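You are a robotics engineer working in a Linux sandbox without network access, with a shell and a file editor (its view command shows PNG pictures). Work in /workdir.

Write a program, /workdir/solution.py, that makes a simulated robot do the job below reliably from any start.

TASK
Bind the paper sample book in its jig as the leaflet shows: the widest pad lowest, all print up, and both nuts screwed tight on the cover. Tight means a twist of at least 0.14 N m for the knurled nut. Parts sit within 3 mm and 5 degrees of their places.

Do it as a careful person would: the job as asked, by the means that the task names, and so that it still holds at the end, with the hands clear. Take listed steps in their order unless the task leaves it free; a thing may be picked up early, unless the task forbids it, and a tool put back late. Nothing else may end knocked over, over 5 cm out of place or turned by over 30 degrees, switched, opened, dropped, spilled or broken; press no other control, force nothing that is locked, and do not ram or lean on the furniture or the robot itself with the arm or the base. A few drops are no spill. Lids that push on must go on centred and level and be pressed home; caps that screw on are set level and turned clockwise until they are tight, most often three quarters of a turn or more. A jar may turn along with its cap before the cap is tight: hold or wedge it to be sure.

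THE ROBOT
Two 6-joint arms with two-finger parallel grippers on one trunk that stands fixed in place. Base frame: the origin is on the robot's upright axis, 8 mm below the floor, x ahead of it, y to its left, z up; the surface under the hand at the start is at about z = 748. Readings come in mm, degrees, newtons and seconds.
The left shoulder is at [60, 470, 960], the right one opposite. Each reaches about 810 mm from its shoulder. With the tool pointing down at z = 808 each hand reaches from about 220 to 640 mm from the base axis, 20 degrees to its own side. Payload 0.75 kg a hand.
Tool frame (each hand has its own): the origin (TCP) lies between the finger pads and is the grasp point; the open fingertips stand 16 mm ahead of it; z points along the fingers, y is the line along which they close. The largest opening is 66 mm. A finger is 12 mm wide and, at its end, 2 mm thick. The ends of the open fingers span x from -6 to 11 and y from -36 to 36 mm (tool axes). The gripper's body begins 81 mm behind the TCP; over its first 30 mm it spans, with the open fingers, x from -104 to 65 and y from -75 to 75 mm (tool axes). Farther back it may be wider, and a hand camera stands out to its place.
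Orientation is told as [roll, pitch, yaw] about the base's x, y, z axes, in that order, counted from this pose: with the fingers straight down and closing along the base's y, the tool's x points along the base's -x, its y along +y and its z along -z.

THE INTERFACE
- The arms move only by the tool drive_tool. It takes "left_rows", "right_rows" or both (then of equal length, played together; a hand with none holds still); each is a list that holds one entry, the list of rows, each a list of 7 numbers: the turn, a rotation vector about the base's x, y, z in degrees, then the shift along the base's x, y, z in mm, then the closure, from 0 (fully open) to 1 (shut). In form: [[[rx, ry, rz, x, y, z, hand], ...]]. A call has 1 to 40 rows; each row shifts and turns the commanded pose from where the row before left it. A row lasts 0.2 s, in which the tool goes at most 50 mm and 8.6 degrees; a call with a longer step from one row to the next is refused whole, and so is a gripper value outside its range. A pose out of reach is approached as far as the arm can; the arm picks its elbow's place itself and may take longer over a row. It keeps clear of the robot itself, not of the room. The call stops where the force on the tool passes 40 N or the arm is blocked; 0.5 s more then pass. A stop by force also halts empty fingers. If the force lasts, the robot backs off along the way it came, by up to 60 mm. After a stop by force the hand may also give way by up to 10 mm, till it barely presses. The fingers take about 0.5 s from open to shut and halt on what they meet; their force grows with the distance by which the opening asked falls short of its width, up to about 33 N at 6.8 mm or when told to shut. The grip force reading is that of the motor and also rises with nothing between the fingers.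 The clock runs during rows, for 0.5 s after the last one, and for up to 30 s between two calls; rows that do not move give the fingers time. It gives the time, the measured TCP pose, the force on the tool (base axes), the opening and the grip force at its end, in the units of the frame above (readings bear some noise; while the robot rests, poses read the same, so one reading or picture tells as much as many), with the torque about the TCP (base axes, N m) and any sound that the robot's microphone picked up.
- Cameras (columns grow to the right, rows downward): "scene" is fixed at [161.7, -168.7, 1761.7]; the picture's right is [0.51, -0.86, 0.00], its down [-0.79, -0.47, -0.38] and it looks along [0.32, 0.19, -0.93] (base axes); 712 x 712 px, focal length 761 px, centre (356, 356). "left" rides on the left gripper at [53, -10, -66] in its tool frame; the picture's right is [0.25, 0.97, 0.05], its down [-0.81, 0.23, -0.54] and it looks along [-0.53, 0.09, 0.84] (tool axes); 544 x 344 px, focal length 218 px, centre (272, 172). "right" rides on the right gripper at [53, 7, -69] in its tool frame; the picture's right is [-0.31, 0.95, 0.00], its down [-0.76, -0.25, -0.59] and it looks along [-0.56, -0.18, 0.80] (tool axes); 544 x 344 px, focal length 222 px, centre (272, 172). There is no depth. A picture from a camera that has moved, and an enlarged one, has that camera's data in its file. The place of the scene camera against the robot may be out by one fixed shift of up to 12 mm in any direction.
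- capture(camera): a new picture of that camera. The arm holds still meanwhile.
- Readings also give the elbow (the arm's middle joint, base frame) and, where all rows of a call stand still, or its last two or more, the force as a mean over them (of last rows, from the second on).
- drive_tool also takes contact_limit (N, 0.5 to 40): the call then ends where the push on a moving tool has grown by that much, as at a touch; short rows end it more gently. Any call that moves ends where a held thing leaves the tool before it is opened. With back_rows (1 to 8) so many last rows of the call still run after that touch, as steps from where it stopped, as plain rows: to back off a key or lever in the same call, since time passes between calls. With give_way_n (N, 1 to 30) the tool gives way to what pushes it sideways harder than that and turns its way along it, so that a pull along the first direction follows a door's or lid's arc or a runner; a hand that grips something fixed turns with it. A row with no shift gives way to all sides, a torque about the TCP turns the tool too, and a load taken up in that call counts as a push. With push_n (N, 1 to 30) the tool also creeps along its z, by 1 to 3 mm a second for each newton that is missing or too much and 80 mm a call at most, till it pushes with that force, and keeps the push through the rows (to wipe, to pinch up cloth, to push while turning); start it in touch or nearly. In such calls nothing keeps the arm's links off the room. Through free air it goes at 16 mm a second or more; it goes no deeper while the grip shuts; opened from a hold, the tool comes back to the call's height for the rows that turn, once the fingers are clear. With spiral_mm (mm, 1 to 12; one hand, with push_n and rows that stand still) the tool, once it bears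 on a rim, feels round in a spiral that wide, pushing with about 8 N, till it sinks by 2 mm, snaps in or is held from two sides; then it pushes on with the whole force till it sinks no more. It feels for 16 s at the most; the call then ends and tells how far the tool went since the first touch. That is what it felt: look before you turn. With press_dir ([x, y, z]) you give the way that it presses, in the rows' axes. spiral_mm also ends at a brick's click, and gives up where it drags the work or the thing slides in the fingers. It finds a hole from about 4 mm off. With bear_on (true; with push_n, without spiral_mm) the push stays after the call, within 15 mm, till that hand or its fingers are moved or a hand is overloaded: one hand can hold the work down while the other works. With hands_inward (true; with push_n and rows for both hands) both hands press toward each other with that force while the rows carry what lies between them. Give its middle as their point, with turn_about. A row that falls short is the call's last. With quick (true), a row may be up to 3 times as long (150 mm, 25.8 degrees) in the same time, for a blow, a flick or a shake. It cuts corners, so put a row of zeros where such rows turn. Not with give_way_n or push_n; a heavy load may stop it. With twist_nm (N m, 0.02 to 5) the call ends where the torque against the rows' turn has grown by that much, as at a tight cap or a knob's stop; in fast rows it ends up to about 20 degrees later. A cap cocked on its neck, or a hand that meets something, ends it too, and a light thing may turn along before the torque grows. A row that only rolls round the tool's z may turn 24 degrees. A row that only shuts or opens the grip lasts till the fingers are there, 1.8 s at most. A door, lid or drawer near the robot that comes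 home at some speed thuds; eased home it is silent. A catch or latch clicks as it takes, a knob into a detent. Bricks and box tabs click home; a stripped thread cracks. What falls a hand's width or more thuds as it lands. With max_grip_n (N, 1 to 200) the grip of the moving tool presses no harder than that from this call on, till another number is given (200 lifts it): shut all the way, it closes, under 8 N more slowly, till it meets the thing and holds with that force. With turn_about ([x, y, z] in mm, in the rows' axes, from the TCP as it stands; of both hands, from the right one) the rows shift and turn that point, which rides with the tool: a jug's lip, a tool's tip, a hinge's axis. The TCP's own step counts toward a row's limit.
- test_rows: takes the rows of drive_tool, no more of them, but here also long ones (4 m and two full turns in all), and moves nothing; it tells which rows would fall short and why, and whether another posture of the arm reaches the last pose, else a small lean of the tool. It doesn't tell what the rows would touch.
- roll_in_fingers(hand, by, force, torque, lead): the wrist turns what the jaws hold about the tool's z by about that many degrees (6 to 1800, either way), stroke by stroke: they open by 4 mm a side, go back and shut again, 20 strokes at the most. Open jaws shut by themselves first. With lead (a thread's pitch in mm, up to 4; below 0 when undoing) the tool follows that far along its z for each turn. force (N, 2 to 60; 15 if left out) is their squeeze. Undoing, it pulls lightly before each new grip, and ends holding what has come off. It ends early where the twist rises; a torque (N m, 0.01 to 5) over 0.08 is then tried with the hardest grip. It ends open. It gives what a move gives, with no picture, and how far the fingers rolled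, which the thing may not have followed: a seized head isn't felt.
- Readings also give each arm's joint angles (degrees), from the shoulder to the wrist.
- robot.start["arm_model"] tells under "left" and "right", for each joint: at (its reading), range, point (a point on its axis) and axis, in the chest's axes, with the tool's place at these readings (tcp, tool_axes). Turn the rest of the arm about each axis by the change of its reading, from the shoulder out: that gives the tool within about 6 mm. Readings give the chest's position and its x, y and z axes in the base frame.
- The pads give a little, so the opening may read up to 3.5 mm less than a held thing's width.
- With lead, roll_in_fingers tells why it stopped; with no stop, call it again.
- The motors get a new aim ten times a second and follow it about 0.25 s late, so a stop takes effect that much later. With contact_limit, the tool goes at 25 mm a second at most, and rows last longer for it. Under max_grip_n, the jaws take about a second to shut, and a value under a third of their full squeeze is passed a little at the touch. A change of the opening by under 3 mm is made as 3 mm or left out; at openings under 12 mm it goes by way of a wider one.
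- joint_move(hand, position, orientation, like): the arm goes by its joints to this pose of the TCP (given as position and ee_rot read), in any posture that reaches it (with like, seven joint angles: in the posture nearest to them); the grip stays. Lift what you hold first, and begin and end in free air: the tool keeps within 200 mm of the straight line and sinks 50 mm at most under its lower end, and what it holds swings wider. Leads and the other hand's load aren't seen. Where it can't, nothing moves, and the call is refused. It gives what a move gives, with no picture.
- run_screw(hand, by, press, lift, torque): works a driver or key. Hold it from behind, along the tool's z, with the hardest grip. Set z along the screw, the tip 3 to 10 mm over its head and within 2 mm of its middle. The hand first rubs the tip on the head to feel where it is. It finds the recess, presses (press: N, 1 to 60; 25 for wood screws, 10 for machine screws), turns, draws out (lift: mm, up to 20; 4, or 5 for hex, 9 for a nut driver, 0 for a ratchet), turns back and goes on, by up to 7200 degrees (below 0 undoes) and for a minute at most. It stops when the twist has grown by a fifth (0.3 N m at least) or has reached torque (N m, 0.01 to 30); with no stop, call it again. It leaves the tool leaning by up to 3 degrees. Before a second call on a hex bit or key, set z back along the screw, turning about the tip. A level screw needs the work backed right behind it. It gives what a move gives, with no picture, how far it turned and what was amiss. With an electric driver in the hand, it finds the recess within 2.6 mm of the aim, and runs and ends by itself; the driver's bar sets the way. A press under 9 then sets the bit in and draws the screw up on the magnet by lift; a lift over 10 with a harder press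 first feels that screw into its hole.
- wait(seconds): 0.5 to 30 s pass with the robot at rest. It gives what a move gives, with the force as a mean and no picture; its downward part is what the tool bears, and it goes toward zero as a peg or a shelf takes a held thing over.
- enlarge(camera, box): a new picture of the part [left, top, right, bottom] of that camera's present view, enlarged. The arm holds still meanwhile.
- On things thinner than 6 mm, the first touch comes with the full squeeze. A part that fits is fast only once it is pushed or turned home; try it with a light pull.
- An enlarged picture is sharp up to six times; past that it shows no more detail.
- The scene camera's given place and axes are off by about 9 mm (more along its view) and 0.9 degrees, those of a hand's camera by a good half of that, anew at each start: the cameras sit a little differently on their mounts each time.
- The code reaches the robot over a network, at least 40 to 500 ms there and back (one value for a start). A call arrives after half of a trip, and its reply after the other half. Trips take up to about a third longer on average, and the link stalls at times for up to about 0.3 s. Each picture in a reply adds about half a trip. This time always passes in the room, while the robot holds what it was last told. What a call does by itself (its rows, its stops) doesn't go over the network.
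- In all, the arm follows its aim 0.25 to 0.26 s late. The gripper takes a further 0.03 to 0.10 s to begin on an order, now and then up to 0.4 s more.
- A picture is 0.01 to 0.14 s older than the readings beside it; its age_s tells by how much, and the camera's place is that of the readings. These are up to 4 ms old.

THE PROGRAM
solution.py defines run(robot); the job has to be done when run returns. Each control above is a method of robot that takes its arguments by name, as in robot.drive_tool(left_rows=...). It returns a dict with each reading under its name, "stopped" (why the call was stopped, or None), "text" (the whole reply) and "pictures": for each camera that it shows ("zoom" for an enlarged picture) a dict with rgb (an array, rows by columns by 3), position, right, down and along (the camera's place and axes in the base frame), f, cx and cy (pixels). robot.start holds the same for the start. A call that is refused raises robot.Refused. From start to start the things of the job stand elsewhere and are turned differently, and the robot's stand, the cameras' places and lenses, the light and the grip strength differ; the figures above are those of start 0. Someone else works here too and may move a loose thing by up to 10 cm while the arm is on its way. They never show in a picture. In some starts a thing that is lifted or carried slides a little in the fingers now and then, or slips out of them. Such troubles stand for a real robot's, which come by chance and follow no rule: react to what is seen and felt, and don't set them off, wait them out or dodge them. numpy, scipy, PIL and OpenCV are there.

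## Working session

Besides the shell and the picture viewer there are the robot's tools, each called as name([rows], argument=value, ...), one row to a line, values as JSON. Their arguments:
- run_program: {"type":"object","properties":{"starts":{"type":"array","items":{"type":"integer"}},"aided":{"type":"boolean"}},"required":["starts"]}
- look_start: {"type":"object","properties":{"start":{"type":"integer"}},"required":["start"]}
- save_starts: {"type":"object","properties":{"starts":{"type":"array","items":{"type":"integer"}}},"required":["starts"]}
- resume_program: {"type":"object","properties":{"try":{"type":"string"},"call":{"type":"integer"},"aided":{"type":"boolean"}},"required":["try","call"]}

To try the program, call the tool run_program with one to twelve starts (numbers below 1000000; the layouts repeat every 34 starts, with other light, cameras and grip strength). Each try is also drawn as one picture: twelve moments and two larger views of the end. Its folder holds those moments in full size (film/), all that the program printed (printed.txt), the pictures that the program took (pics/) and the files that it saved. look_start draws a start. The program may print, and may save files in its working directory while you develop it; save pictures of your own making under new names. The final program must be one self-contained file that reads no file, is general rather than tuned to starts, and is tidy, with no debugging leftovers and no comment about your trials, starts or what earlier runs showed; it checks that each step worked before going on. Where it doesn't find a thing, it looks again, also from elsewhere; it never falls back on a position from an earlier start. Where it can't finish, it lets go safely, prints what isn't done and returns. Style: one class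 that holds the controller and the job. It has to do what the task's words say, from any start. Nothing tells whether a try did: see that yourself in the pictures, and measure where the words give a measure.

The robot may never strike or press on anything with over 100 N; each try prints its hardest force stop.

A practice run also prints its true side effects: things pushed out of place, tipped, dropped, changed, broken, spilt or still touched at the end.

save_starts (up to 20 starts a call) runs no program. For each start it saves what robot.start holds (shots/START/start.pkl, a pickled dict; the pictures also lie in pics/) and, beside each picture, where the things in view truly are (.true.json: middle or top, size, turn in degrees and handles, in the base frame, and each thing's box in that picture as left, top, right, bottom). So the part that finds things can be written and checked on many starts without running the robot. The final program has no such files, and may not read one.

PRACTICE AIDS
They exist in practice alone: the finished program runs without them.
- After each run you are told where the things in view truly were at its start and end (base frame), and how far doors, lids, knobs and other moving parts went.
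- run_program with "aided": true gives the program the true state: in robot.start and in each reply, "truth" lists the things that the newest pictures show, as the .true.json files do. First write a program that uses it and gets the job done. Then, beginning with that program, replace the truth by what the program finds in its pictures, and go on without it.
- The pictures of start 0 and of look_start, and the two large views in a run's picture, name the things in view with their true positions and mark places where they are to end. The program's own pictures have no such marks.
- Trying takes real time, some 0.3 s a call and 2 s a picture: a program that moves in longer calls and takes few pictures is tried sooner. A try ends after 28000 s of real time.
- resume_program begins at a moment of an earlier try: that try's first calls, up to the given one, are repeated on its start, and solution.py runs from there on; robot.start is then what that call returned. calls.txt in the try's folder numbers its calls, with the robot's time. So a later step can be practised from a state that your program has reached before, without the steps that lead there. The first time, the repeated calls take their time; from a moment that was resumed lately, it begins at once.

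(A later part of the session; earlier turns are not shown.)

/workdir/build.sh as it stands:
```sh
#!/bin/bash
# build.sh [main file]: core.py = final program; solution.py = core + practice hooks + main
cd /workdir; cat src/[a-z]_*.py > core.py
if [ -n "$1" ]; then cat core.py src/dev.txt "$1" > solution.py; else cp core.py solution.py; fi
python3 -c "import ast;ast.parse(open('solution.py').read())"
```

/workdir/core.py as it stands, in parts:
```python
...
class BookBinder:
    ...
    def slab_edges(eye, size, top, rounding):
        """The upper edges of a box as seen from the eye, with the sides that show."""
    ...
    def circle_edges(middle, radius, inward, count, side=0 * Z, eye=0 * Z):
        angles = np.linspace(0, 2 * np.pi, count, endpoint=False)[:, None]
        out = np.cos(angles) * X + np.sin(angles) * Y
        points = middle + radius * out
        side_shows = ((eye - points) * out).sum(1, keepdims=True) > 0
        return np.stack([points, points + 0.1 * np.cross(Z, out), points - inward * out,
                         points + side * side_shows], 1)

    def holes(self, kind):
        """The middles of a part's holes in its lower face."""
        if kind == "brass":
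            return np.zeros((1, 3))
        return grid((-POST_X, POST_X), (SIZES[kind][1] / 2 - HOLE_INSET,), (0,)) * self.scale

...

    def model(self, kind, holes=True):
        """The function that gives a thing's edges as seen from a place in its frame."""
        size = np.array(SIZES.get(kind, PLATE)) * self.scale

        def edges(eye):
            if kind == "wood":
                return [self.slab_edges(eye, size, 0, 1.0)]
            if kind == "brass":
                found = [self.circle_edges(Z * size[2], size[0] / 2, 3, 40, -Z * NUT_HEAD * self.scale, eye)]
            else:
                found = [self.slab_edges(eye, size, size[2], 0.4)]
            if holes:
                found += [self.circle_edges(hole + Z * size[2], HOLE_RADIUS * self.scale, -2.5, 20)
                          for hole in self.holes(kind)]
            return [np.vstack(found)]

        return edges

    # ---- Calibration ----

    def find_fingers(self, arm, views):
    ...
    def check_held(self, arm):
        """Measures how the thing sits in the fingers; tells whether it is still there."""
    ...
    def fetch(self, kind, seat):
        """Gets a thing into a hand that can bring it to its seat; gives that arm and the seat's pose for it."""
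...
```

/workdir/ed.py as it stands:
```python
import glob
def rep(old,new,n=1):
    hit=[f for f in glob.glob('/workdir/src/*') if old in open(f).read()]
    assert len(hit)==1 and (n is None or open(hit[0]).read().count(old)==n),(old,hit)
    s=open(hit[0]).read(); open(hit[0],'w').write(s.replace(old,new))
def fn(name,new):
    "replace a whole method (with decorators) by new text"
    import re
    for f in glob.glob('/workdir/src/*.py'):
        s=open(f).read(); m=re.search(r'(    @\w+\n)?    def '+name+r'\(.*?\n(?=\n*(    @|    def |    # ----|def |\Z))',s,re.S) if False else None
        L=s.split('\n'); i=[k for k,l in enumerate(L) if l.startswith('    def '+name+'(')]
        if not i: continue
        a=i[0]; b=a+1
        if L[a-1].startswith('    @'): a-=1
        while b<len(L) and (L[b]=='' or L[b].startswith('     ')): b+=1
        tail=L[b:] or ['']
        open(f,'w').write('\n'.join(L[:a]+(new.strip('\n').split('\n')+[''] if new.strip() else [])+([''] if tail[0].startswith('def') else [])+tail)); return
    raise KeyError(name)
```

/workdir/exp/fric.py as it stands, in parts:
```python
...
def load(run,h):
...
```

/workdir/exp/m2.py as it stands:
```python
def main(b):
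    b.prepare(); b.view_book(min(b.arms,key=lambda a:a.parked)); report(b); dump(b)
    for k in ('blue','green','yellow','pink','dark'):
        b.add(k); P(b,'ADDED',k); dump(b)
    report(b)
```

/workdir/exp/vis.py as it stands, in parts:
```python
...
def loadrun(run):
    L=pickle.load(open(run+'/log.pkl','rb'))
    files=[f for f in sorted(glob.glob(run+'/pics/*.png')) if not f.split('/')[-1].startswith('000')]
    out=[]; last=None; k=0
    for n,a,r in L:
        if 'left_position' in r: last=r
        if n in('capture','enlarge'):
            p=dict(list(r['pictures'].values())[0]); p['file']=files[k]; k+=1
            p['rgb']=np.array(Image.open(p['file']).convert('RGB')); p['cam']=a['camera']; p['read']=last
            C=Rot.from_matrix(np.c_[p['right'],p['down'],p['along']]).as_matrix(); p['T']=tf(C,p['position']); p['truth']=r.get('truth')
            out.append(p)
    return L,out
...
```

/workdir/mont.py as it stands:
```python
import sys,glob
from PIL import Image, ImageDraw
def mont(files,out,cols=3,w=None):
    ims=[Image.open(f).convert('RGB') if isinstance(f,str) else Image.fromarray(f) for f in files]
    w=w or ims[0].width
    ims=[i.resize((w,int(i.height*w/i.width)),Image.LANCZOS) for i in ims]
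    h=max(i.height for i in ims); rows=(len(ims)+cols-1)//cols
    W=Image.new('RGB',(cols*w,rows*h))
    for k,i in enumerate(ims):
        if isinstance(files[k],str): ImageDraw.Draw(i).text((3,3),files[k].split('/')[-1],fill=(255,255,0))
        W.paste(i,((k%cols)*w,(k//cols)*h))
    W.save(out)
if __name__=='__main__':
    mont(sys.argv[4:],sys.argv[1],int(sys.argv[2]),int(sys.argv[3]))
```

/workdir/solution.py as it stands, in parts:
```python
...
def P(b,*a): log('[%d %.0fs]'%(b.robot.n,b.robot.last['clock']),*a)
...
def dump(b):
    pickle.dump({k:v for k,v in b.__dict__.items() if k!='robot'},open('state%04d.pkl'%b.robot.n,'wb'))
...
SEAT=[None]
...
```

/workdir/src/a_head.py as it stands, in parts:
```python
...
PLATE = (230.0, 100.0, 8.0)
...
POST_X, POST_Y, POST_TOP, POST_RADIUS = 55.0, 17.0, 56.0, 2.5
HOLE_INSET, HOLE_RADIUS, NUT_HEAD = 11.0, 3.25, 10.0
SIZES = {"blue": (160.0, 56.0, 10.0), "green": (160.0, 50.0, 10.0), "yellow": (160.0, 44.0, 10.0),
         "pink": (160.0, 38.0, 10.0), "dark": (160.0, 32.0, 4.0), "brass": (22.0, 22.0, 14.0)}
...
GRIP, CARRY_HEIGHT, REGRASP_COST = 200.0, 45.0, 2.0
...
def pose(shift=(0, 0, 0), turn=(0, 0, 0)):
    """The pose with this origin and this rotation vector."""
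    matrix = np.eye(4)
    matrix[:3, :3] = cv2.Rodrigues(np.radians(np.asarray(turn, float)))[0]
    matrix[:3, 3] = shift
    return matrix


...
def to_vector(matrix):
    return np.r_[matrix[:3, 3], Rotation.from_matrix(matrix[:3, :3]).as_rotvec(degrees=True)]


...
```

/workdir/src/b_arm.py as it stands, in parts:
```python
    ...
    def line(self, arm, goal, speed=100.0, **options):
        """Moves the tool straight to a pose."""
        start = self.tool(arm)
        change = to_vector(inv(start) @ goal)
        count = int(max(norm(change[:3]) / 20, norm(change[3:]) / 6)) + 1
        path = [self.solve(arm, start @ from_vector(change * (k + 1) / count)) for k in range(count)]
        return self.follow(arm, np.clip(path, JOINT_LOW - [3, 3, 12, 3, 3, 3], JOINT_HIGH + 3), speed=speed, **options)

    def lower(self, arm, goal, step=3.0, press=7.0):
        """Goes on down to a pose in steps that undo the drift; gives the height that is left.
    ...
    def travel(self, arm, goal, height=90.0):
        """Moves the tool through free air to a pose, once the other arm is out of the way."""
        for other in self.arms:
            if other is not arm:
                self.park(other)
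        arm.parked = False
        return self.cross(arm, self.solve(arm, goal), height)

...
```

```bash
cd /workdir; wc -l $(./L)/log.txt; head -150 $(./L)/log.txt | cut -c1-130 | tr -s ' '
```

```text
141 /workdir/runs/019_start7/log.txt
[141 259s] PLAN green [386.34 264.65 751.56 0.26 0.43 99.24] left lean 20 e 18 flip 0 cost 0.95 direct
[144 268s] fit 7 pick share 0.99 hits 137 moved [-0.29 -0.47 0.09 -0.23 0.05 -0.05]
[146 270s] fit 8 pick share 1.00 hits 123 moved [-0.19 0.19 -0.38 -0.14 -0.02 0.03]
[154 278s] fit 9 check_held share 0.97 hits 105 moved [-0.12 0.08 0.19 0.41 0.01 0.06]
[154 278s] PICK green True 47.2 [ 1.47 0.08 1.27 0.48 -0.21 0.16]
[155 285s] holes [-0.52 -0.39 27.9 -0.52 -0.64 27.53] lag2 1.24 Fz -1.5 cross
[156 285s] fit 10 check_held share 0.96 hits 104 moved [ 0.75 -0.19 -2.76 -0.48 -4.62 -0.09]
[157 286s] holes [-1.08 -1.87 10.71 -1.09 -1.92 10.3 ] lag2 0.29 Fz 0.0 line
[158 287s] holes [-0.77 -1.46 7.9 -0.77 -1.57 7.14] lag2 0.48 Fz -0.8 engage
[159 288s] holes [1.2 0.59 7.05 1.2 0.68 6.99] lag2 0.57 Fz 0.8 engage
[160 288s] holes [1.31 1.68 5.23 1.31 1.97 5.51] lag2 0.51 Fz 1.8 engage
[161 289s] holes [0.83 1.27 2.86 0.83 1.4 3.14] lag2 0.34 Fz 1.4 engage
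[162 290s] holes [ 1.47 0.29 1.09 1.47 -0.24 1.58] lag2 0.17 Fz 2.1 engage
[163 291s] holes [-0.03 -0.89 -3.85 -0.03 -0.88 -4.07] lag2 0.35 Fz 1.0 engage
[164 292s] holes [-0.54 -1.23 -6.27 -0.54 -0.95 -6.85] lag2 0.39 Fz 1.3 engage
[165 292s] fit 11 check_held share 0.97 hits 104 moved [ 0.12 0.01 -0.01 -0.43 -0.04 0.05]
[166 293s] holes [ 1.03 0.08 -7.96 1.03 0.31 -7.57] lag2 0.28 Fz 1.3 engage
[167 294s] holes [ 0.34 0.05 -11.23 0.34 0.14 -10.84] lag2 0.24 Fz 2.1 engage
[168 294s] holes [ 0.17 -0.06 -13.91 0.17 0.21 -13.71] lag2 0.26 Fz 1.4 engage
[169 294s] fit 12 check_held share 0.93 hits 99 moved [ 0.08 0.02 0.06 0.23 -0.04 -0.01]
[170 296s] holes [ -0.05 0.05 -17.05 -0.05 0.06 -16.94] lag2 0.30 Fz 1.8 engage
[171 296s] holes [ 0.24 -0.04 -19.15 0.24 -0.05 -19.04] lag2 0.23 Fz 2.5 engage
[172 297s] holes [ -0.2 -0.16 -21.23 -0.2 -0.17 -21.3 ] lag2 0.22 Fz 2.2 engage
[173 297s] fit 13 check_held share 0.89 hits 95 moved [-0.04 0. 0.01 -0.02 -0. 0.01]
[174 298s] holes [ -0.44 -0.19 -24.21 -0.44 0.04 -24.1 ] lag2 0.04 Fz 2.4 engage
[175 299s] holes [ -0.71 -0.52 -29.14 -0.71 -0.39 -29.37] lag2 0.26 Fz 2.2 engage
[176 299s] fit 14 check_held share 0.89 hits 95 moved [-0.01 -0. 0.05 -0.06 -0.01 0.02]
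[177 300s] holes [ -0.46 -0.33 -32.21 -0.46 -0.72 -32.41] lag2 0.31 Fz 1.4 engage
[178 301s] holes [ -0.49 -0.02 -34.77 -0.49 -0.56 -35.16] lag2 0.37 Fz 2.7 engage
[179 301s] fit 15 check_held share 0.85 hits 91 moved [-0.07 0.02 0.04 0.19 -0.12 -0.01]
[180 302s] holes [ -0.25 -0.11 -38.93 -0.25 -0.53 -38.9 ] lag2 0.41 Fz 1.4 engage
[181 303s] holes [ 0.29 -0.02 -39.35 0.29 -0.25 -38.96] lag2 0.09 Fz 4.1 engage
[182 304s] holes [ 1.01 0.5 -39.43 1.01 0.54 -38.68] lag2 -0.26 Fz 6.2 engage
[183 304s] holes [ 1.39 0.61 -40.4 1.39 0.7 -39.66] lag2 -0.48 Fz 9.2 engage
[184 304s] fit 16 check_held share 0.87 hits 94 moved [-0.23 0.01 -0.09 0.07 0.25 -0.04]
[184 304s] ENGAGED True
[192 314s] fit 19 view_book share 0.88 hits 99 moved [-0.61 0.29 -0. -0. -0. -0.25]
[192 314s] BOARD [-0.61 0.29 -0. -0. -0. -0.25]
[192 314s] fit 20 add share 0.87 hits 240 moved [ 0.68 0.59 0.74 -0.15 -0.09 0.13]
[192 314s] ADDED green
[197 322s] PLAN yellow [635.02 365.02 738.19 -0.04 0.25 -81.19] left lean 15 e 9 flip 0 cost 1.14 direct
[200 326s] fit 27 pick share 0.98 hits 116 moved [ 0.11 -0.09 -0.02 -0.26 -0.09 0.01]
[202 328s] fit 28 pick share 0.95 hits 112 moved [-0.08 0.12 -0.14 0. 0.06 0. ]
[210 336s] fit 29 check_held share 0.91 hits 82 moved [ 0.31 -0.11 -0.09 -0.04 -0.14 0.02]
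[210 336s] PICK yellow True 41.3 [ 0.79 -0.11 1.24 -0.01 -0.21 0.08]
[211 340s] holes [-0.94 -1.78 19.82 -0.94 -1.51 19.03] lag2 1.91 Fz -0.6 cross
[212 340s] fit 30 check_held share 0.96 hits 89 moved [ 0.21 0.01 -2.78 -0.14 -1.64 -0.03]
[213 341s] holes [-1.24 -2.71 11.03 -1.24 -2.38 10.84] lag2 -0.02 Fz -0.2 line
[214 342s] holes [-0.74 -1.59 8.73 -0.74 -1.26 8.17] lag2 0.09 Fz -0.1 engage
[215 343s] holes [ 0.44 -0.06 7.49 0.44 -0.15 7.28] lag2 0.07 Fz 0.9 engage
[216 344s] holes [0.99 0.96 5.92 0.98 0.57 5.89] lag2 0.08 Fz 1.2 engage
[217 344s] holes [2.84 1.61 4.86 2.84 1.3 5.74] lag2 0.01 Fz 3.2 engage
[218 345s] holes [1.83 0.75 1.51 1.83 0.5 1.85] lag2 0.20 Fz 2.4 engage
[219 346s] holes [ 1.29 -0.18 -1.21 1.29 -0.29 -1.04] lag2 0.16 Fz 2.3 engage
[220 347s] holes [ 0.77 -0.21 -4.11 0.76 -0.52 -4.12] lag2 0.17 Fz 1.9 engage
[221 348s] holes [-0.17 -0.83 -7.2 -0.17 -0.78 -7.21] lag2 -0.05 Fz 3.2 engage
[222 348s] fit 31 check_held share 0.95 hits 87 moved [ 0.12 -0.03 0.04 -0.17 -0.05 0.01]
[223 349s] holes [ 0.04 -0.77 -7.43 0.04 -0.7 -7.35] lag2 -0.35 Fz 5.0 engage
[224 350s] holes [ -0.13 -0.67 -11.03 -0.13 -0.43 -11.13] lag2 -0.28 Fz 1.4 engage
[225 350s] holes [ -0.38 -0.09 -16.03 -0.38 0.32 -16.13] lag2 -0.04 Fz 1.6 engage
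[226 350s] fit 32 check_held share 0.89 hits 82 moved [-0.1 0.08 -0.03 0.54 0.01 -0.04]
[227 352s] holes [ -0.53 -1.25 -20.25 -0.53 -1.14 -20.31] lag2 -0.07 Fz 2.5 engage
[228 352s] fit 33 check_held share 0.89 hits 82 moved [-0.01 0.01 -0.02 -0.22 0.01 0. ]
[229 353s] holes [ -0.37 -1.26 -24.62 -0.37 -1.01 -24.69] lag2 0.03 Fz 1.8 engage
[230 354s] holes [ -0.79 -1. -27.84 -0.79 -0.98 -28.08] lag2 0.15 Fz 1.9 engage
[231 354s] fit 34 check_held share 0.89 hits 82 moved [-0.02 -0.07 0.23 -0.17 -0.2 0.02]
[232 354s] holes [ 0.13 0.67 -30.02 0.13 0.56 -29.56] lag2 0.17 Fz 2.6 engage
[233 355s] holes [ 0.31 0.9 -30.38 0.31 0.87 -29.93] lag2 -0.06 Fz 7.5 engage
[234 356s] holes [ 0.39 0.9 -30.38 0.39 1.07 -29.94] lag2 -0.25 Fz 9.8 engage
[235 357s] holes [ 0.89 1.23 -30.46 0.89 1.62 -29.84] lag2 -0.42 Fz 9.9 engage
[236 357s] fit 35 check_held share 0.88 hits 82 moved [-0.07 0. -0.18 0.29 0.16 0.01]
[236 357s] ENGAGED True
[244 366s] fit 38 view_book share 0.83 hits 93 moved [-0.54 1.16 0. -0. -0. -0.04]
[244 366s] BOARD [-0.54 1.16 0. -0. -0. -0.04]
[244 366s] fit 39 add share 0.91 hits 247 moved [ 0.29 1.28 0.8 -0.31 0.04 0.25]
[244 366s] ADDED yellow
[250 384s] PLAN pink [ 434.72 -323.86 747.75 7.69 3.6 -137.44] right lean 25 e 18 flip 1 cost 1.77 direct
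[254 395s] fit 46 pick share 1.00 hits 88 moved [-0.32 0.22 0.78 -0.83 -0.06 0. ]
[256 397s] fit 47 pick share 1.00 hits 82 moved [ 0.25 -0.29 -0.34 -0.26 0.18 0.05]
[264 404s] fit 48 check_held share 0.97 hits 64 moved [-1.8 -0.01 0.29 0.51 0.45 0.14]
[264 404s] PICK pink True 35.5 [ 0.27 -0.02 0.92 0.43 0.23 0.35]
[265 410s] holes [ 2.29 1.52 28.29 2.29 1.05 28.21] lag2 0.88 Fz -1.6 cross
[266 410s] fit 49 check_held share 0.95 hits 63 moved [-0.21 0. 0.12 -0.18 -0.01 -0.16]
[267 411s] holes [ 1.7 0.33 11.27 1.7 0.32 11.91] lag2 0.44 Fz 1.3 line
[268 412s] holes [0.27 1.32 8.2 0.27 1.16 8.26] lag2 0.65 Fz 2.5 engage
[269 413s] holes [-0.65 0.16 5.75 -0.65 -0.07 5.62] lag2 0.52 Fz 1.8 engage
[270 414s] holes [-0.37 -0.32 3.07 -0.37 -0.35 2.93] lag2 0.40 Fz 1.1 engage
[271 415s] holes [-0.38 -0.46 0.18 -0.38 -0.47 0.03] lag2 0.31 Fz 1.9 engage
[272 415s] holes [-0.65 -0.38 -0.46 -0.65 -0.1 -0.82] lag2 0.10 Fz 3.8 engage
[273 416s] holes [ 0.38 -1.36 -6.59 0.38 -1.12 -6.38] lag2 0.28 Fz 1.3 engage
[274 416s] fit 50 check_held share 0.97 hits 64 moved [ 0.12 -0.06 -0.06 -0.76 0.01 0.01]
[275 417s] holes [ 0.49 -1.24 -7.64 0.49 -0.98 -7.44] lag2 0.38 Fz 3.7 engage
[276 418s] holes [ -0.63 0.89 -10.86 -0.63 0.82 -11.1 ] lag2 0.54 Fz 2.7 engage
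[277 419s] holes [ -0.65 0.58 -14.32 -0.65 0.55 -14.59] lag2 0.59 Fz 2.9 engage
[278 419s] fit 51 check_held share 0.92 hits 61 moved [-0.1 0.04 0.74 1. 0.54 0.11]
[279 420s] holes [ 0.62 -0.6 -19.33 0.62 -0.65 -19.83] lag2 0.37 Fz 2.1 engage
[280 421s] holes [ -0.3 -0.04 -20.34 -0.3 -0.17 -20.61] lag2 0.26 Fz 4.0 engage
[281 422s] holes [ -0.4 -0.05 -20.64 -0.4 -0.17 -20.91] lag2 -0.10 Fz 4.6 engage
[282 423s] holes [ -0.5 0.05 -20.64 -0.5 -0.07 -20.92] lag2 -0.43 Fz 6.2 engage
[283 424s] holes [ -0.67 0.6 -20.64 -0.67 0.54 -20.87] lag2 -0.12 Fz 8.5 engage
[284 424s] fit 52 check_held share 0.91 hits 60 moved [-0.06 0.06 -0.32 -0.04 0.02 -0.14]
[284 424s] ENGAGED True
[292 432s] fit 55 view_book share 0.63 hits 71 moved [-0.47 1.25 0. -0. -0. 0.05]
[292 432s] BOARD [-0.47 1.25 0. -0. -0. 0.05]
[292 432s] fit 56 add share 0.91 hits 245 moved [-0.78 -0.14 0.58 -0.36 0.04 -0.12]
[292 432s] ADDED pink
[297 440s] PLAN dark [541.42 -44.46 738.67 -0.96 -0.37 76.57] right lean 25 e -9 flip 0 cost 2.65 [340. 75. 738.61 0. 
[300 445s] fit 63 pick share 0.95 hits 94 moved [-0.03 0.43 -0.93 0.7 0.48 0.13]
[302 447s] fit 64 pick share 0.96 hits 81 moved [-0.28 -0.05 -0.45 0.61 0.02 0.06]
[312 456s] fit 65 check_held share 0.95 hits 69 moved [ 0.34 0.26 0.1 -0.3 -0.62 0.13]
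[312 456s] PICK dark True 29.6 [-1.73 0.26 -1.87 -0.01 0.08 0.36]
[327 484s] PLAN dark [340.9 76.39 738.98 -4.84 -4.74 88.78] left lean 15 e 0 flip 0 cost 0.33 direct
[330 488s] fit 72 pick share 0.96 hits 109 moved [-0.05 -0.14 0.66 1.7 -0.19 -0.07]
[332 490s] fit 73 pick share 0.96 hits 95 moved [-0.12 0.09 -0.5 1.4 0.21 -0.04]
[342 499s] fit 74 check_held share 0.99 hits 75 moved [-0.99 0.05 0.51 2.5 -0.04 0.52]
[342 499s] PICK dark True 29.6 [ 1.3 0.05 -1.3 2.7 -0.44 0.33]
[343 505s] holes [ 0.53 -1.76 23.92 0.53 -2.43 23.62] lag2 1.63 Fz 0.2 cross
[344 505s] fit 75 check_held share 0.95 hits 72 moved [-0.11 0. 0.01 0.11 -0.11 0.01]
[345 506s] holes [ 1.87 0.28 14.8 1.87 0.72 15.05] lag2 0.21 Fz 2.6 line
[346 507s] holes [ 1.34 0.12 11.62 1.33 0.46 12.27] lag2 0.12 Fz 2.7 engage
[347 508s] holes [-0.49 -0.95 6.52 -0.49 -0.68 6.48] lag2 0.32 Fz 0.7 engage
[348 509s] holes [-0.66 -1.34 4.58 -0.66 -0.93 4.18] lag2 0.32 Fz 1.6 engage
[349 510s] holes [0.44 0.95 1.37 0.44 0.29 1.49] lag2 0.51 Fz 1.7 engage
[350 511s] holes [0.65 1.48 0.2 0.65 1.05 0.49] lag2 0.48 Fz 2.4 engage
[351 512s] holes [ 0.63 0.91 -1.7 0.63 0.85 -1.41] lag2 0.39 Fz 3.6 engage
[352 512s] holes [ 0.55 0.73 -3.67 0.55 0.89 -3.2 ] lag2 0.17 Fz 4.9 engage
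[353 513s] holes [ 0.14 0.43 -5.97 0.14 0.77 -5.49] lag2 -0.07 Fz 3.9 engage
[354 513s] fit 76 check_held share 0.93 hits 71 moved [-0.07 -0.13 -0.42 0.18 1.56 -0.42]
[355 514s] holes [ -0.67 -0.36 -10.27 -0.69 -0.73 -12.62] lag2 0.45 Fz 3.5 engage
[356 515s] holes [ 0.89 0.94 -11.85 0.89 0.74 -11.97] lag2 0.47 Fz 12.8 engage
[357 516s] holes [ 1.16 0.95 -12.01 1.16 0.79 -11.77] lag2 0.43 Fz 13.4 engage
[358 517s] holes [ 1.26 0.84 -12.34 1.26 0.73 -11.55] lag2 0.23 Fz 13.7 engage
[359 518s] holes [ 1.26 0.84 -12.34 1.26 0.73 -11.55] lag2 0.13 Fz 14.3 engage
[360 518s] holes [ 1.29 0.85 -12.5 1.28 0.84 -11.55] lag2 -0.13 Fz 13.8 engage
[361 518s] fit 77 check_held share 0.87 hits 66 moved [-0.15 -0.04 0.22 -0.43 0.5 -0.12]
[361 518s] ENGAGED True
[369 528s] fit 80 view_book share 0.54 hits 60 moved [-0.19 1.08 -0. -0. -0. 0.04]
[369 528s] BOARD [-0.19 1.08 -0. -0. -0. 0.04]
[369 528s] fit 81 add share 0.93 hits 241 moved [ 0.5 -0.56 0.22 0.13 -0. -0.08]
[369 528s] ADDED dark
[369 528s] end cpu 13
```

```bash
cd /workdir
cat > exp/m3.py <<'E'
RESUME=('019_start7',369)
def main(b):
    seat=b.board@pose(np.array([-POST_X,POST_Y,b.stack])*b.scale)
    arm,seat=b.fetch('brass',seat); SEAT[0]=seat
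    tips=8*b.scale
    b.travel(arm, seat @ pose(Z * (tips + 26)) @ inv(arm.held.pose), CARRY_HEIGHT)
    b.check_held(arm)
    b.line(arm, seat @ pose(Z * (tips + 14)) @ inv(arm.held.pose))
    dump(b)
    b.lower(arm, seat @ inv(arm.held.pose))
    b.check_held(arm); dump(b)
    P(b,arm.joints,to_vector(arm.held.pose))
E
./build.sh exp/m3.py; python3 - <<'E'
import json,glob,collections
c=collections.Counter()
for f in glob.glob('/workdir/shots/*/pics/*scene*.true.json'):
    d=json.load(open(f))
    for t in d if isinstance(d,list) else d['things']:
        if t['name']=='knurled nut': c[tuple(t['size']),tuple(sorted(t))]+=1
print(c)
E
```

```text
Counter({((21.0, 21.0, 13.0), ('box', 'centre', 'foot_top_z', 'name', 'size', 'tilt', 'yaw')): 32, ((22.0, 22.0, 14.0), ('box', 'centre', 'foot_top_z', 'name', 'size', 'tilt', 'yaw')): 27, ((20.0, 20.0, 13.0), ('box', 'centre', 'foot_top_z', 'name', 'size', 'tilt', 'yaw')): 14, ((21.0, 21.0, 14.0), ('box', 'centre', 'foot_top_z', 'name', 'size', 'tilt', 'yaw')): 3, ((22.0, 22.0, 14.0), ('centre', 'foot_top_z', 'name', 'size', 'tilt', 'yaw')): 3, ((21.0, 21.0, 14.0), ('centre', 'foot_top_z', 'name', 'size', 'tilt', 'yaw')): 1})
```

resume_program(try="019_start7", call=369)

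```text
start 7: the program ran to its end; ended at 639 s after 65 calls; force stops 0; side effects: sb nut1 is still touched; picture: runs/020_start7/film.png
truly, at the start (base frame, mm): sample pad middle [342.0, 39.0, 744.0], turned 61.0 degrees; sample pad middle [392.0, 264.0, 757.0], turned 99.0 degrees; sample pad middle [641.0, 364.0, 744.0], turned -81.0 degrees; sample pad middle [439.0, -324.0, 753.0], turned -138.0 degrees; front cover middle [546.0, -44.0, 741.0], turned 77.0 degrees; knurled nut middle [391.0, 6.0, 746.0], turned 143.0 degrees; knurled nut middle [606.0, -271.0, 746.0], turned 52.0 degrees; paper rest middle [448.0, 324.0, 745.0], turned -88.0 degrees; back board middle [462.0, 41.0, 774.0], turned -91.0 degrees; paper rest middle [429.0, -216.0, 745.0], turned -125.0 degrees; leaflet middle [722.0, 27.0, 873.0], turned -92.0 degrees
truly, at the end (base frame, mm): sample pad middle [466.0, 41.0, 758.0], turned -90.0 degrees; sample pad middle [468.0, 41.0, 768.0], turned -90.0 degrees; sample pad middle [470.0, 41.0, 778.0], turned -90.0 degrees; sample pad middle [472.0, 42.0, 788.0], turned -90.0 degrees; front cover middle [347.0, 75.0, 741.0], turned 90.0 degrees; knurled nut middle [393.0, 6.0, 748.0], turned 146.0 degrees; knurled nut middle [476.0, 86.0, 857.0], turned 149.0 degrees; back board middle [464.0, 41.0, 776.0], turned -90.0 degrees; leaflet middle [722.0, 27.0, 873.0], turned -92.0 degrees; paper rest middle [448.0, 324.0, 745.0], turned -88.0 degrees; paper rest middle [429.0, -216.0, 745.0], turned -125.0 degrees; rocket fin middle [410.0, 667.0, 767.0], turned -109.0 degrees; fin holder middle [338.0, 692.0, 745.0], turned -109.0 degrees
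```

```bash
cd /workdir; head -50 $(./L)/log.txt | cut -c1-150 | tr -s ' '; python3 mont.py pics/a.png 3 600 $(./L)/f0*.jpg
```

```text
[374 535s] fit 1 measure share 0.73 hits 88 moved [-1.25 0.47 0.55 0.69 -1.41 -0. ]
[374 535s] PLAN brass [386.75 6.47 739.17 0.69 -1.41 -0. ] left lean 20 e 0 flip 0 cost 0.24 direct
[378 551s] fit 2 pick share 0.73 hits 44 moved [ 0.17 -0.63 -2.32 0.53 -0. -0. ]
[380 553s] fit 3 pick share 0.30 hits 16 moved [ 1.61 -0.83 1.55 -0.1 -0.1 0. ]
[380 553s] PICK brass False 32.8 
[385 559s] fit 4 measure share 0.36 hits 43 moved [-0.04 0.09 -4.84 0.63 -1.4 -0. ]
[390 565s] fit 5 measure share 0.31 hits 37 moved [-0.35 -0.21 -4.34 0.65 -0.84 -0. ]
[395 571s] fit 6 measure share 0.33 hits 40 moved [-0.27 0.1 -4.69 0.65 -1.31 -0. ]
[400 577s] fit 7 measure share 0.33 hits 39 moved [-0.42 -0.09 -4.15 0.77 -1.07 -0. ]
[405 583s] fit 8 measure share 0.29 hits 35 moved [ 1.8 -0.2 -4.37 0.68 -1.17 -0. ]
[410 589s] fit 9 measure share 0.29 hits 35 moved [ 0.97 -0.36 -3.03 1.17 -0.94 0. ]
[417 609s] fit 10 measure share 0.68 hits 81 moved [-1.91 -1.09 -1.17 0.2 3.18 0. ]
[417 609s] PLAN brass [ 600.09 -271.09 737.45 0.2 3.18 0. ] right lean 35 e 0 flip 0 cost 1.04 direct
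[420 619s] fit 11 pick share 0.78 hits 47 moved [ 0.2 0.35 -1.48 -0.12 0.26 0. ]
[422 621s] fit 12 pick share 0.68 hits 41 moved [-0.03 -0.21 -0.21 -0.04 0.23 0. ]
[429 628s] fit 13 check_held share 0.51 hits 24 moved [ 2.23 -0.29 -0.04 -3.09 -8.12 -0.02]
[429 628s] fit 14 check_held share 0.51 hits 24 moved [ 2.3 -0.33 -0.01 -3.28 -8.5 -0.01]
[429 628s] PICK brass True 19.9 [ 3.05 -0.31 0.07 -2.74 -8.87 0.32]
[431 638s] holes [-4.38 -0.97 52.74] lag2 -3.43 Fz 5.7 cross
[432 638s] fit 15 check_held share 0.48 hits 22 moved [ 1.86 0.42 -3.32 2.06 -7.93 -0.04]
[432 638s] fit 16 check_held share 0.41 hits 19 moved [-1.67 0.66 -1.96 3.25 8.18 0.02]
 !! 433 drive_tool None ['right hand out of reach, approached as far as the arm can: row 1 (row 1: joint 2 at its end (1 is at the shoulder); short 
[433 639s] holes [-4.48 -1. 50.59] lag2 1.53 Fz 5.7 line
[434 639s] fit 17 check_held share 0.49 hits 23 moved [ 2. 0.41 -3.2 2.17 -8.54 -0.02]
[434 639s] fit 18 check_held share 0.47 hits 22 moved [ 1.68 0.41 -3.51 2.05 -6.91 -0.02]
[434 639s] [ 49.4 70.02 11.31 13.45 71.85 153.58] [ 0.54 0.06 29.23 177.02 -1.25 29.99]
[434 639s] end cpu 2
```

View /workdir/pics/a.png

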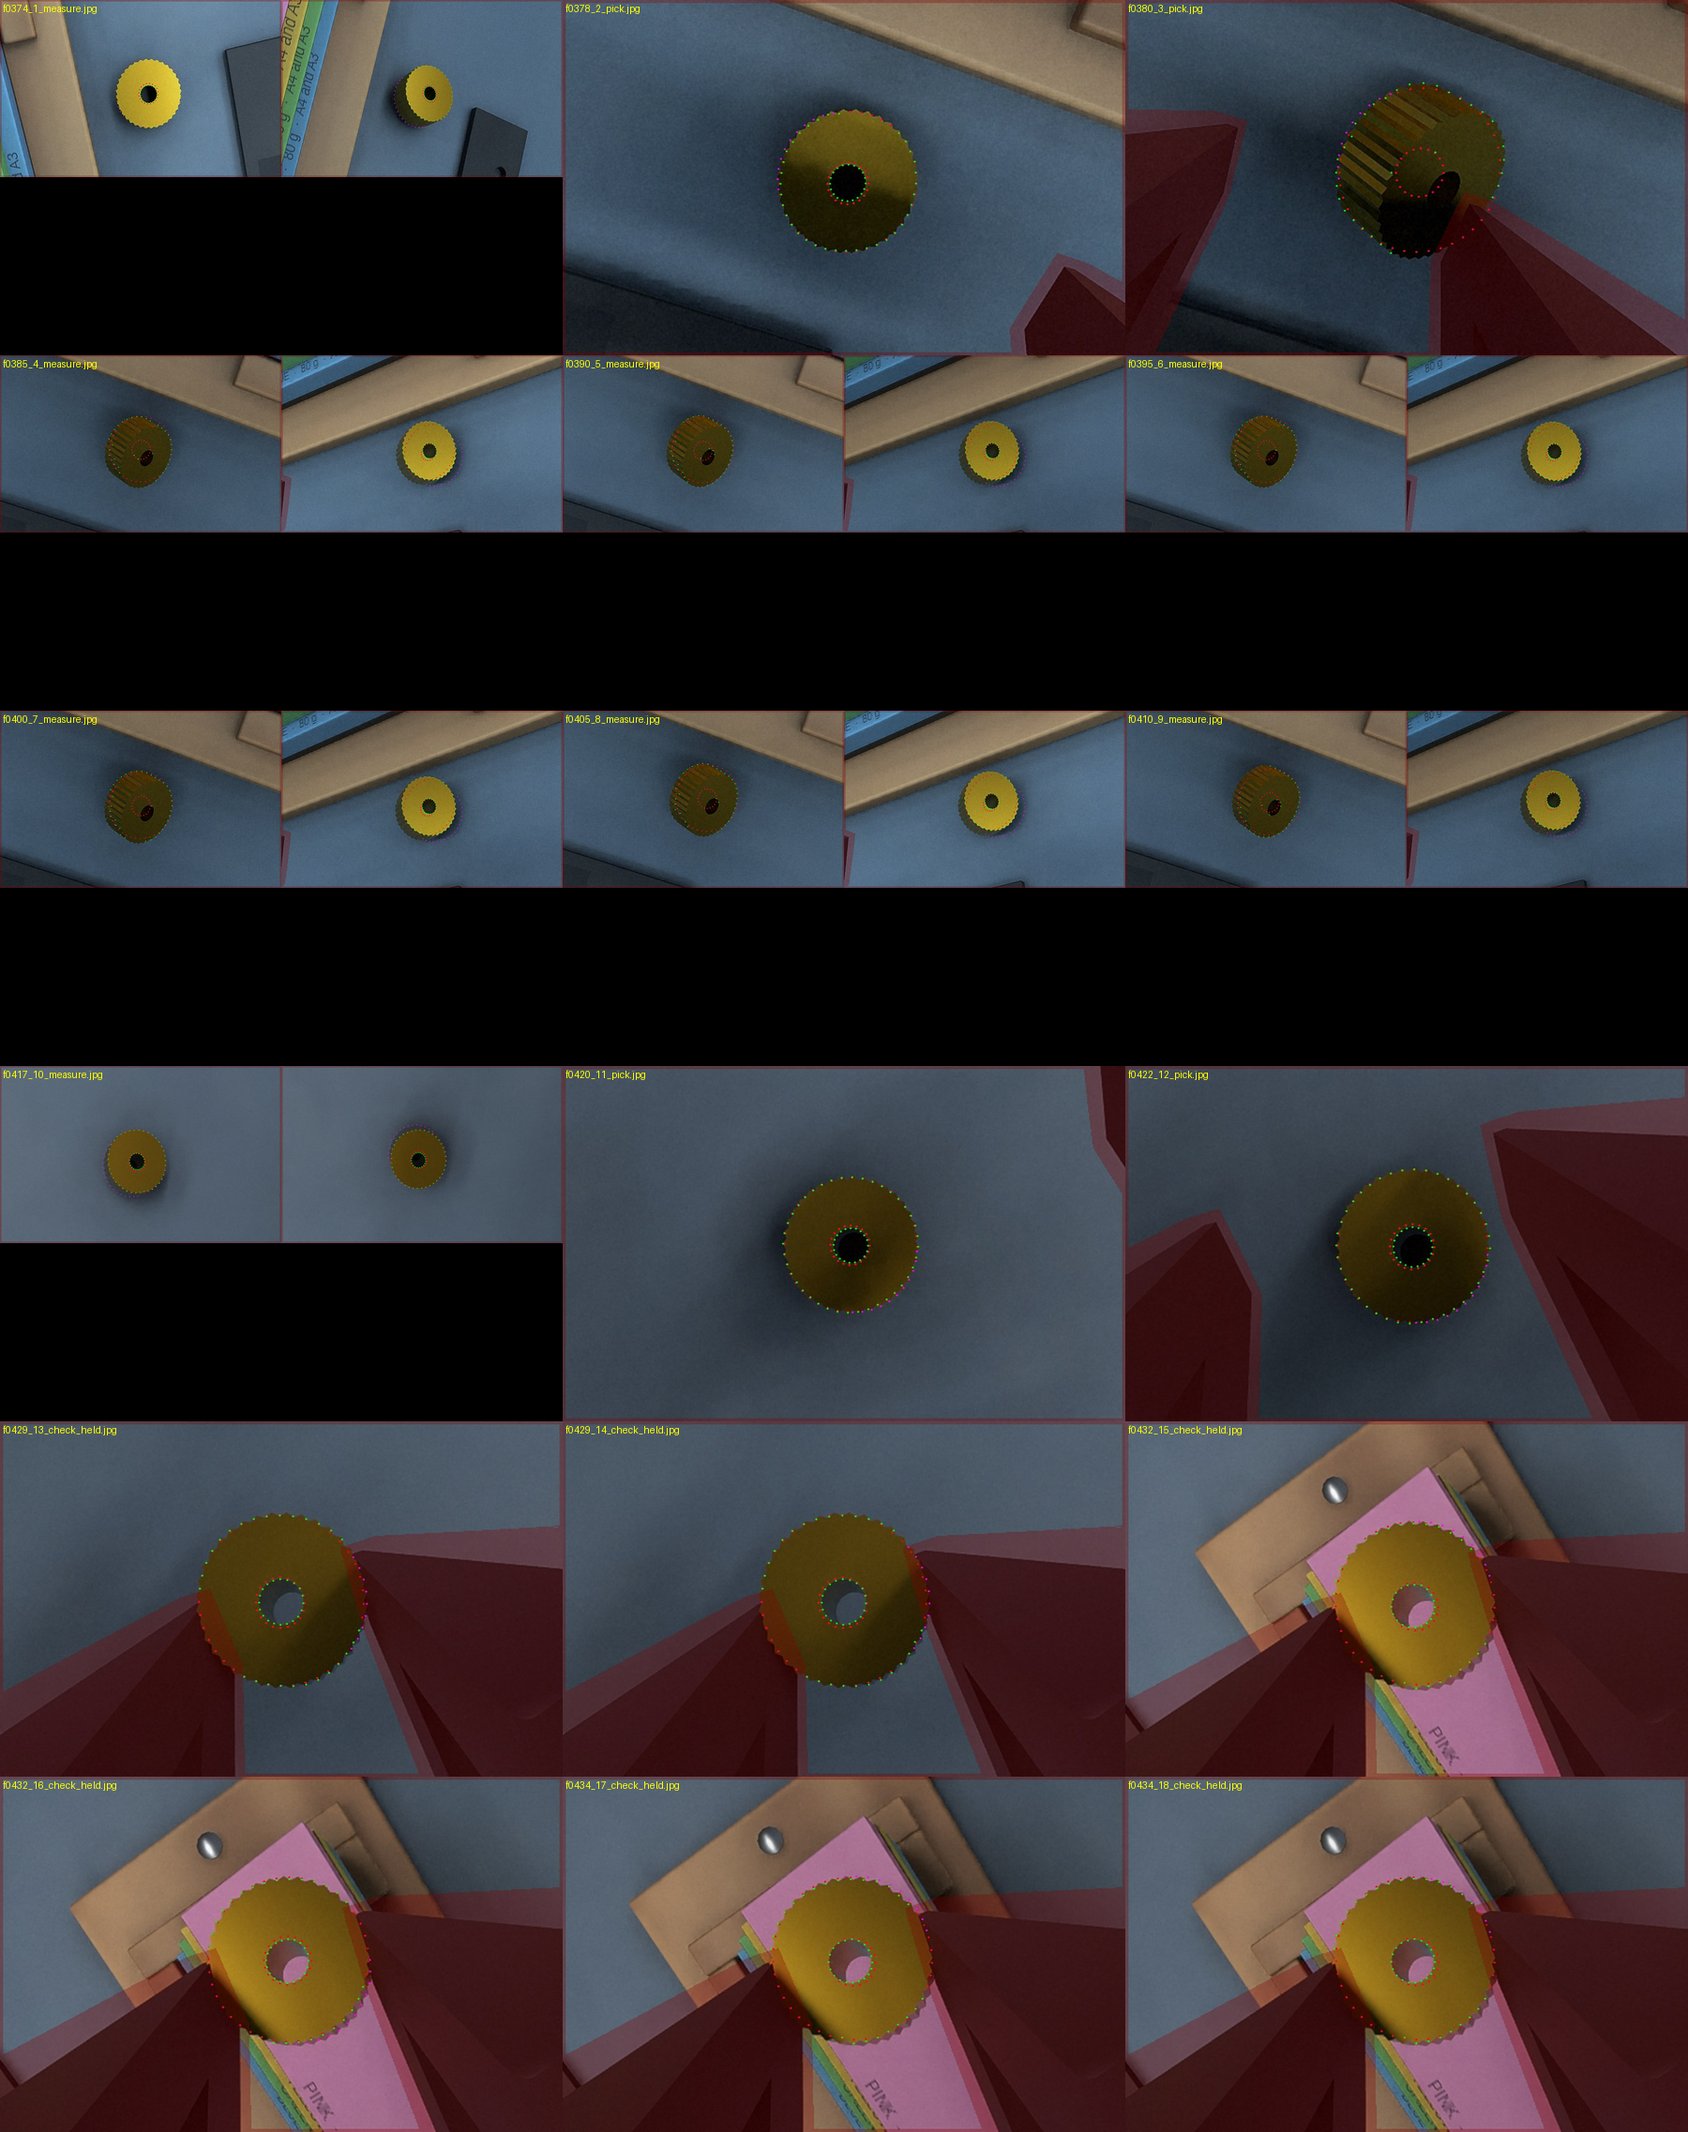

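```bash
cd /workdir
python3 - <<'E'
import pickle,numpy as np
R=pickle.load(open('/workdir/runs/020_start7/rec.pkl','rb'))
for i in range(6,12):
    n,k,r=R[i]; print(369+i,n,np.round(np.sum(k['left_rows'][0],0),1) if 'left_rows' in k else '',r.get('left_position'),r.get('left_force'))
from ed import *
rep("HOLE_INSET, HOLE_RADIUS, NUT_HEAD = 11.0, 3.25, 10.0","HOLE_INSET, HOLE_RADIUS, NUT_BORE, NUT_HEAD = 11.0, 3.25, 2.8, 10.0")
fn('model','''
    def model(self, kind, holes=True):
        """The function that gives a thing's edges, in groups of one colour, as seen from a place in its frame."""
        size = np.array(SIZES.get(kind, PLATE)) * self.scale

        def nut(eye):
            bore = NUT_BORE * self.scale
            rim = self.circle_edges(Z * size[2], size[0] / 2 - 0.15, 3, 48, -Z * NUT_HEAD * self.scale, eye)
            mouth = self.circle_edges(0 * Z, bore, 0, 24)
            mouth[:, 2, 2] += 0.35 * size[2]
            through = mouth[:, 0] + (eye - mouth[:, 0]) * size[2] / eye[2]
            return [np.vstack([rim, self.circle_edges(Z * size[2], bore, -2.5, 20)]),
                    mouth[norm(through[:, :2], axis=1) < bore - 0.6]]

        def slab(eye):
            rings = [self.circle_edges(hole + Z * size[2], HOLE_RADIUS * self.scale, -2.5, 20) for hole in self.holes(kind)]
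            return [np.vstack([self.slab_edges(eye, size, size[2], 0.4)] + rings * holes)]

        return {"wood": lambda eye: [self.slab_edges(eye, size, 0, 1.0)], "brass": nut}.get(kind, slab)
''')
E
./build.sh exp/m2.py
```

```text
375 drive_tool [   0.7  -85.6 -154.1  -48.4  -24.   -16.     0. ] [375.4, 50.9, 803.2] [-6.9, 8.1, 1.9]
376 drive_tool [ 23.1 -27.4 -95.5  -1.8 -41.  -10.4   0. ] [376.4, 7.3, 796.2] [1.2, -2.0, 2.1]
377 drive_tool [-2.3 -1.   0.1  3.8 -5.3 27.4  0. ] [372.6, 9.9, 792.9] [-0.7, 1.3, -3.9]
378 enlarge  None None
379 drive_tool [  2.8   1.2   0.1  -1.6   4.  -55.7   2.5] [373.7, 9.2, 763.5] [-5.5, 9.8, 2.0]
380 enlarge  None None
```

run_program(starts=[7,1,2], aided=true)

```text
start 7: the program ran to its end; ended at 697 s after 528 calls; force stops 1, the hardest at 46 N; side effects: none; picture: runs/021_start7/film.png
truly, at the start (base frame, mm): sample pad middle [342.0, 39.0, 744.0], turned 61.0 degrees; sample pad middle [392.0, 264.0, 757.0], turned 99.0 degrees; sample pad middle [641.0, 364.0, 744.0], turned -81.0 degrees; sample pad middle [439.0, -324.0, 753.0], turned -138.0 degrees; front cover middle [546.0, -44.0, 741.0], turned 77.0 degrees; knurled nut middle [391.0, 6.0, 746.0], turned 143.0 degrees; knurled nut middle [606.0, -271.0, 746.0], turned 52.0 degrees; paper rest middle [448.0, 324.0, 745.0], turned -88.0 degrees; back board middle [462.0, 41.0, 774.0], turned -91.0 degrees; paper rest middle [429.0, -216.0, 745.0], turned -125.0 degrees; leaflet middle [722.0, 27.0, 873.0], turned -92.0 degrees
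truly, at the end (base frame, mm): sample pad middle [462.0, 40.0, 755.0], turned -91.0 degrees; sample pad middle [465.0, 40.0, 765.0], turned -91.0 degrees; sample pad middle [468.0, 40.0, 775.0], turned -91.0 degrees; sample pad middle [471.0, 40.0, 784.0], turned -91.0 degrees; front cover middle [474.0, 40.0, 791.0], turned -91.0 degrees; knurled nut middle [391.0, 6.0, 746.0], turned 143.0 degrees; knurled nut middle [606.0, -271.0, 746.0], turned 52.0 degrees; back board middle [463.0, 40.0, 774.0], turned -91.0 degrees; leaflet middle [722.0, 27.0, 873.0], turned -92.0 degrees; paper rest middle [448.0, 324.0, 745.0], turned -88.0 degrees; paper rest middle [431.0, -214.0, 745.0], turned -125.0 degrees; dinosaur skull middle [444.0, -568.0, 766.0], turned -119.0 degrees; horn piece middle [399.0, -650.0, 771.0], turned -119.0 degrees; neck frill middle [476.0, -626.0, 782.0], turned -119.0 degrees; small leg frame middle [524.0, -653.0, 795.0], turned -119.0 degrees; leg holder middle [500.0, -639.0, 746.0], turned -119.0 degrees

start 1: the program ran to its end; ended at 444 s after 345 calls; force stops 0; side effects: none; picture: runs/021_start1/film.png
truly, at the start (base frame, mm): sample pad middle [332.0, -96.0, 740.0], turned 32.0 degrees; sample pad middle [327.0, 98.0, 748.0], turned 97.0 degrees; sample pad middle [545.0, 198.0, 753.0], turned 77.0 degrees; sample pad middle [519.0, -370.0, 740.0], turned 107.0 degrees; front cover middle [598.0, 215.0, 737.0], turned -91.0 degrees; knurled nut middle [520.0, -120.0, 742.0], turned 36.0 degrees; knurled nut middle [599.0, -284.0, 742.0], turned 79.0 degrees; back board middle [458.0, -42.0, 769.0], turned -92.0 degrees; paper rest middle [447.0, 204.0, 742.0], turned -92.0 degrees; paper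 rest middle [383.0, -284.0, 741.0], turned -92.0 degrees
truly, at the end (base frame, mm): sample pad middle [457.0, -42.0, 751.0], turned -92.0 degrees; sample pad middle [461.0, -42.0, 761.0], turned -92.0 degrees; sample pad middle [463.0, -42.0, 770.0], turned -92.0 degrees; sample pad middle [524.0, -292.0, 740.0], turned 61.0 degrees; front cover middle [598.0, 215.0, 737.0], turned -91.0 degrees; knurled nut middle [520.0, -120.0, 742.0], turned 36.0 degrees; knurled nut middle [599.0, -284.0, 742.0], turned 79.0 degrees; back board middle [458.0, -42.0, 769.0], turned -92.0 degrees; leaflet middle [722.0, -11.0, 868.0], turned -92.0 degrees; paper rest middle [383.0, -284.0, 741.0], turned -92.0 degrees; paper rest middle [447.0, 204.0, 742.0], turned -92.0 degrees
EXC RuntimeError('not seated')

start 2: the program ran to its end; ended at 568 s after 437 calls; force stops 0; side effects: none; picture: runs/021_start2/film.png
truly, at the start (base frame, mm): sample pad middle [537.0, -62.0, 748.0], turned 91.0 degrees; sample pad middle [348.0, 102.0, 752.0], turned -2.0 degrees; sample pad middle [521.0, 130.0, 760.0], turned 136.0 degrees; sample pad middle [537.0, -332.0, 748.0], turned 10.0 degrees; front cover middle [400.0, 305.0, 745.0], turned 143.0 degrees; knurled nut middle [286.0, -11.0, 750.0], turned 45.0 degrees; knurled nut middle [346.0, -421.0, 750.0], turned -142.0 degrees; back board middle [438.0, -33.0, 778.0], turned -95.0 degrees; paper rest middle [351.0, -271.0, 749.0], turned -95.0 degrees; paper rest middle [468.0, 249.0, 749.0], turned 57.0 degrees
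truly, at the end (base frame, mm): sample pad middle [438.0, -34.0, 760.0], turned -95.0 degrees; sample pad middle [441.0, -34.0, 769.0], turned -95.0 degrees; sample pad middle [444.0, -34.0, 779.0], turned -96.0 degrees; sample pad middle [447.0, -34.0, 789.0], turned -95.0 degrees; front cover middle [450.0, -35.0, 796.0], turned -95.0 degrees; knurled nut middle [286.0, -11.0, 750.0], turned 45.0 degrees; knurled nut middle [346.0, -421.0, 750.0], turned -142.0 degrees; back board middle [438.0, -34.0, 778.0], turned -95.0 degrees; leaflet middle [690.0, -57.0, 874.0], turned -95.0 degrees; paper rest middle [468.0, 249.0, 749.0], turned 57.0 degrees; paper rest middle [351.0, -271.0, 749.0], turned -95.0 degrees; dinosaur skull middle [296.0, -680.0, 773.0], turned -109.0 degrees; neck frill middle [341.0, -736.0, 789.0], turned -109.0 degrees; small leg frame middle [398.0, -755.0, 804.0], turned -109.0 degrees; large leg frame middle [455.0, -775.0, 809.0], turned -109.0 degrees; horn piece middle [264.0, -775.0, 778.0], turned -109.0 degrees
```

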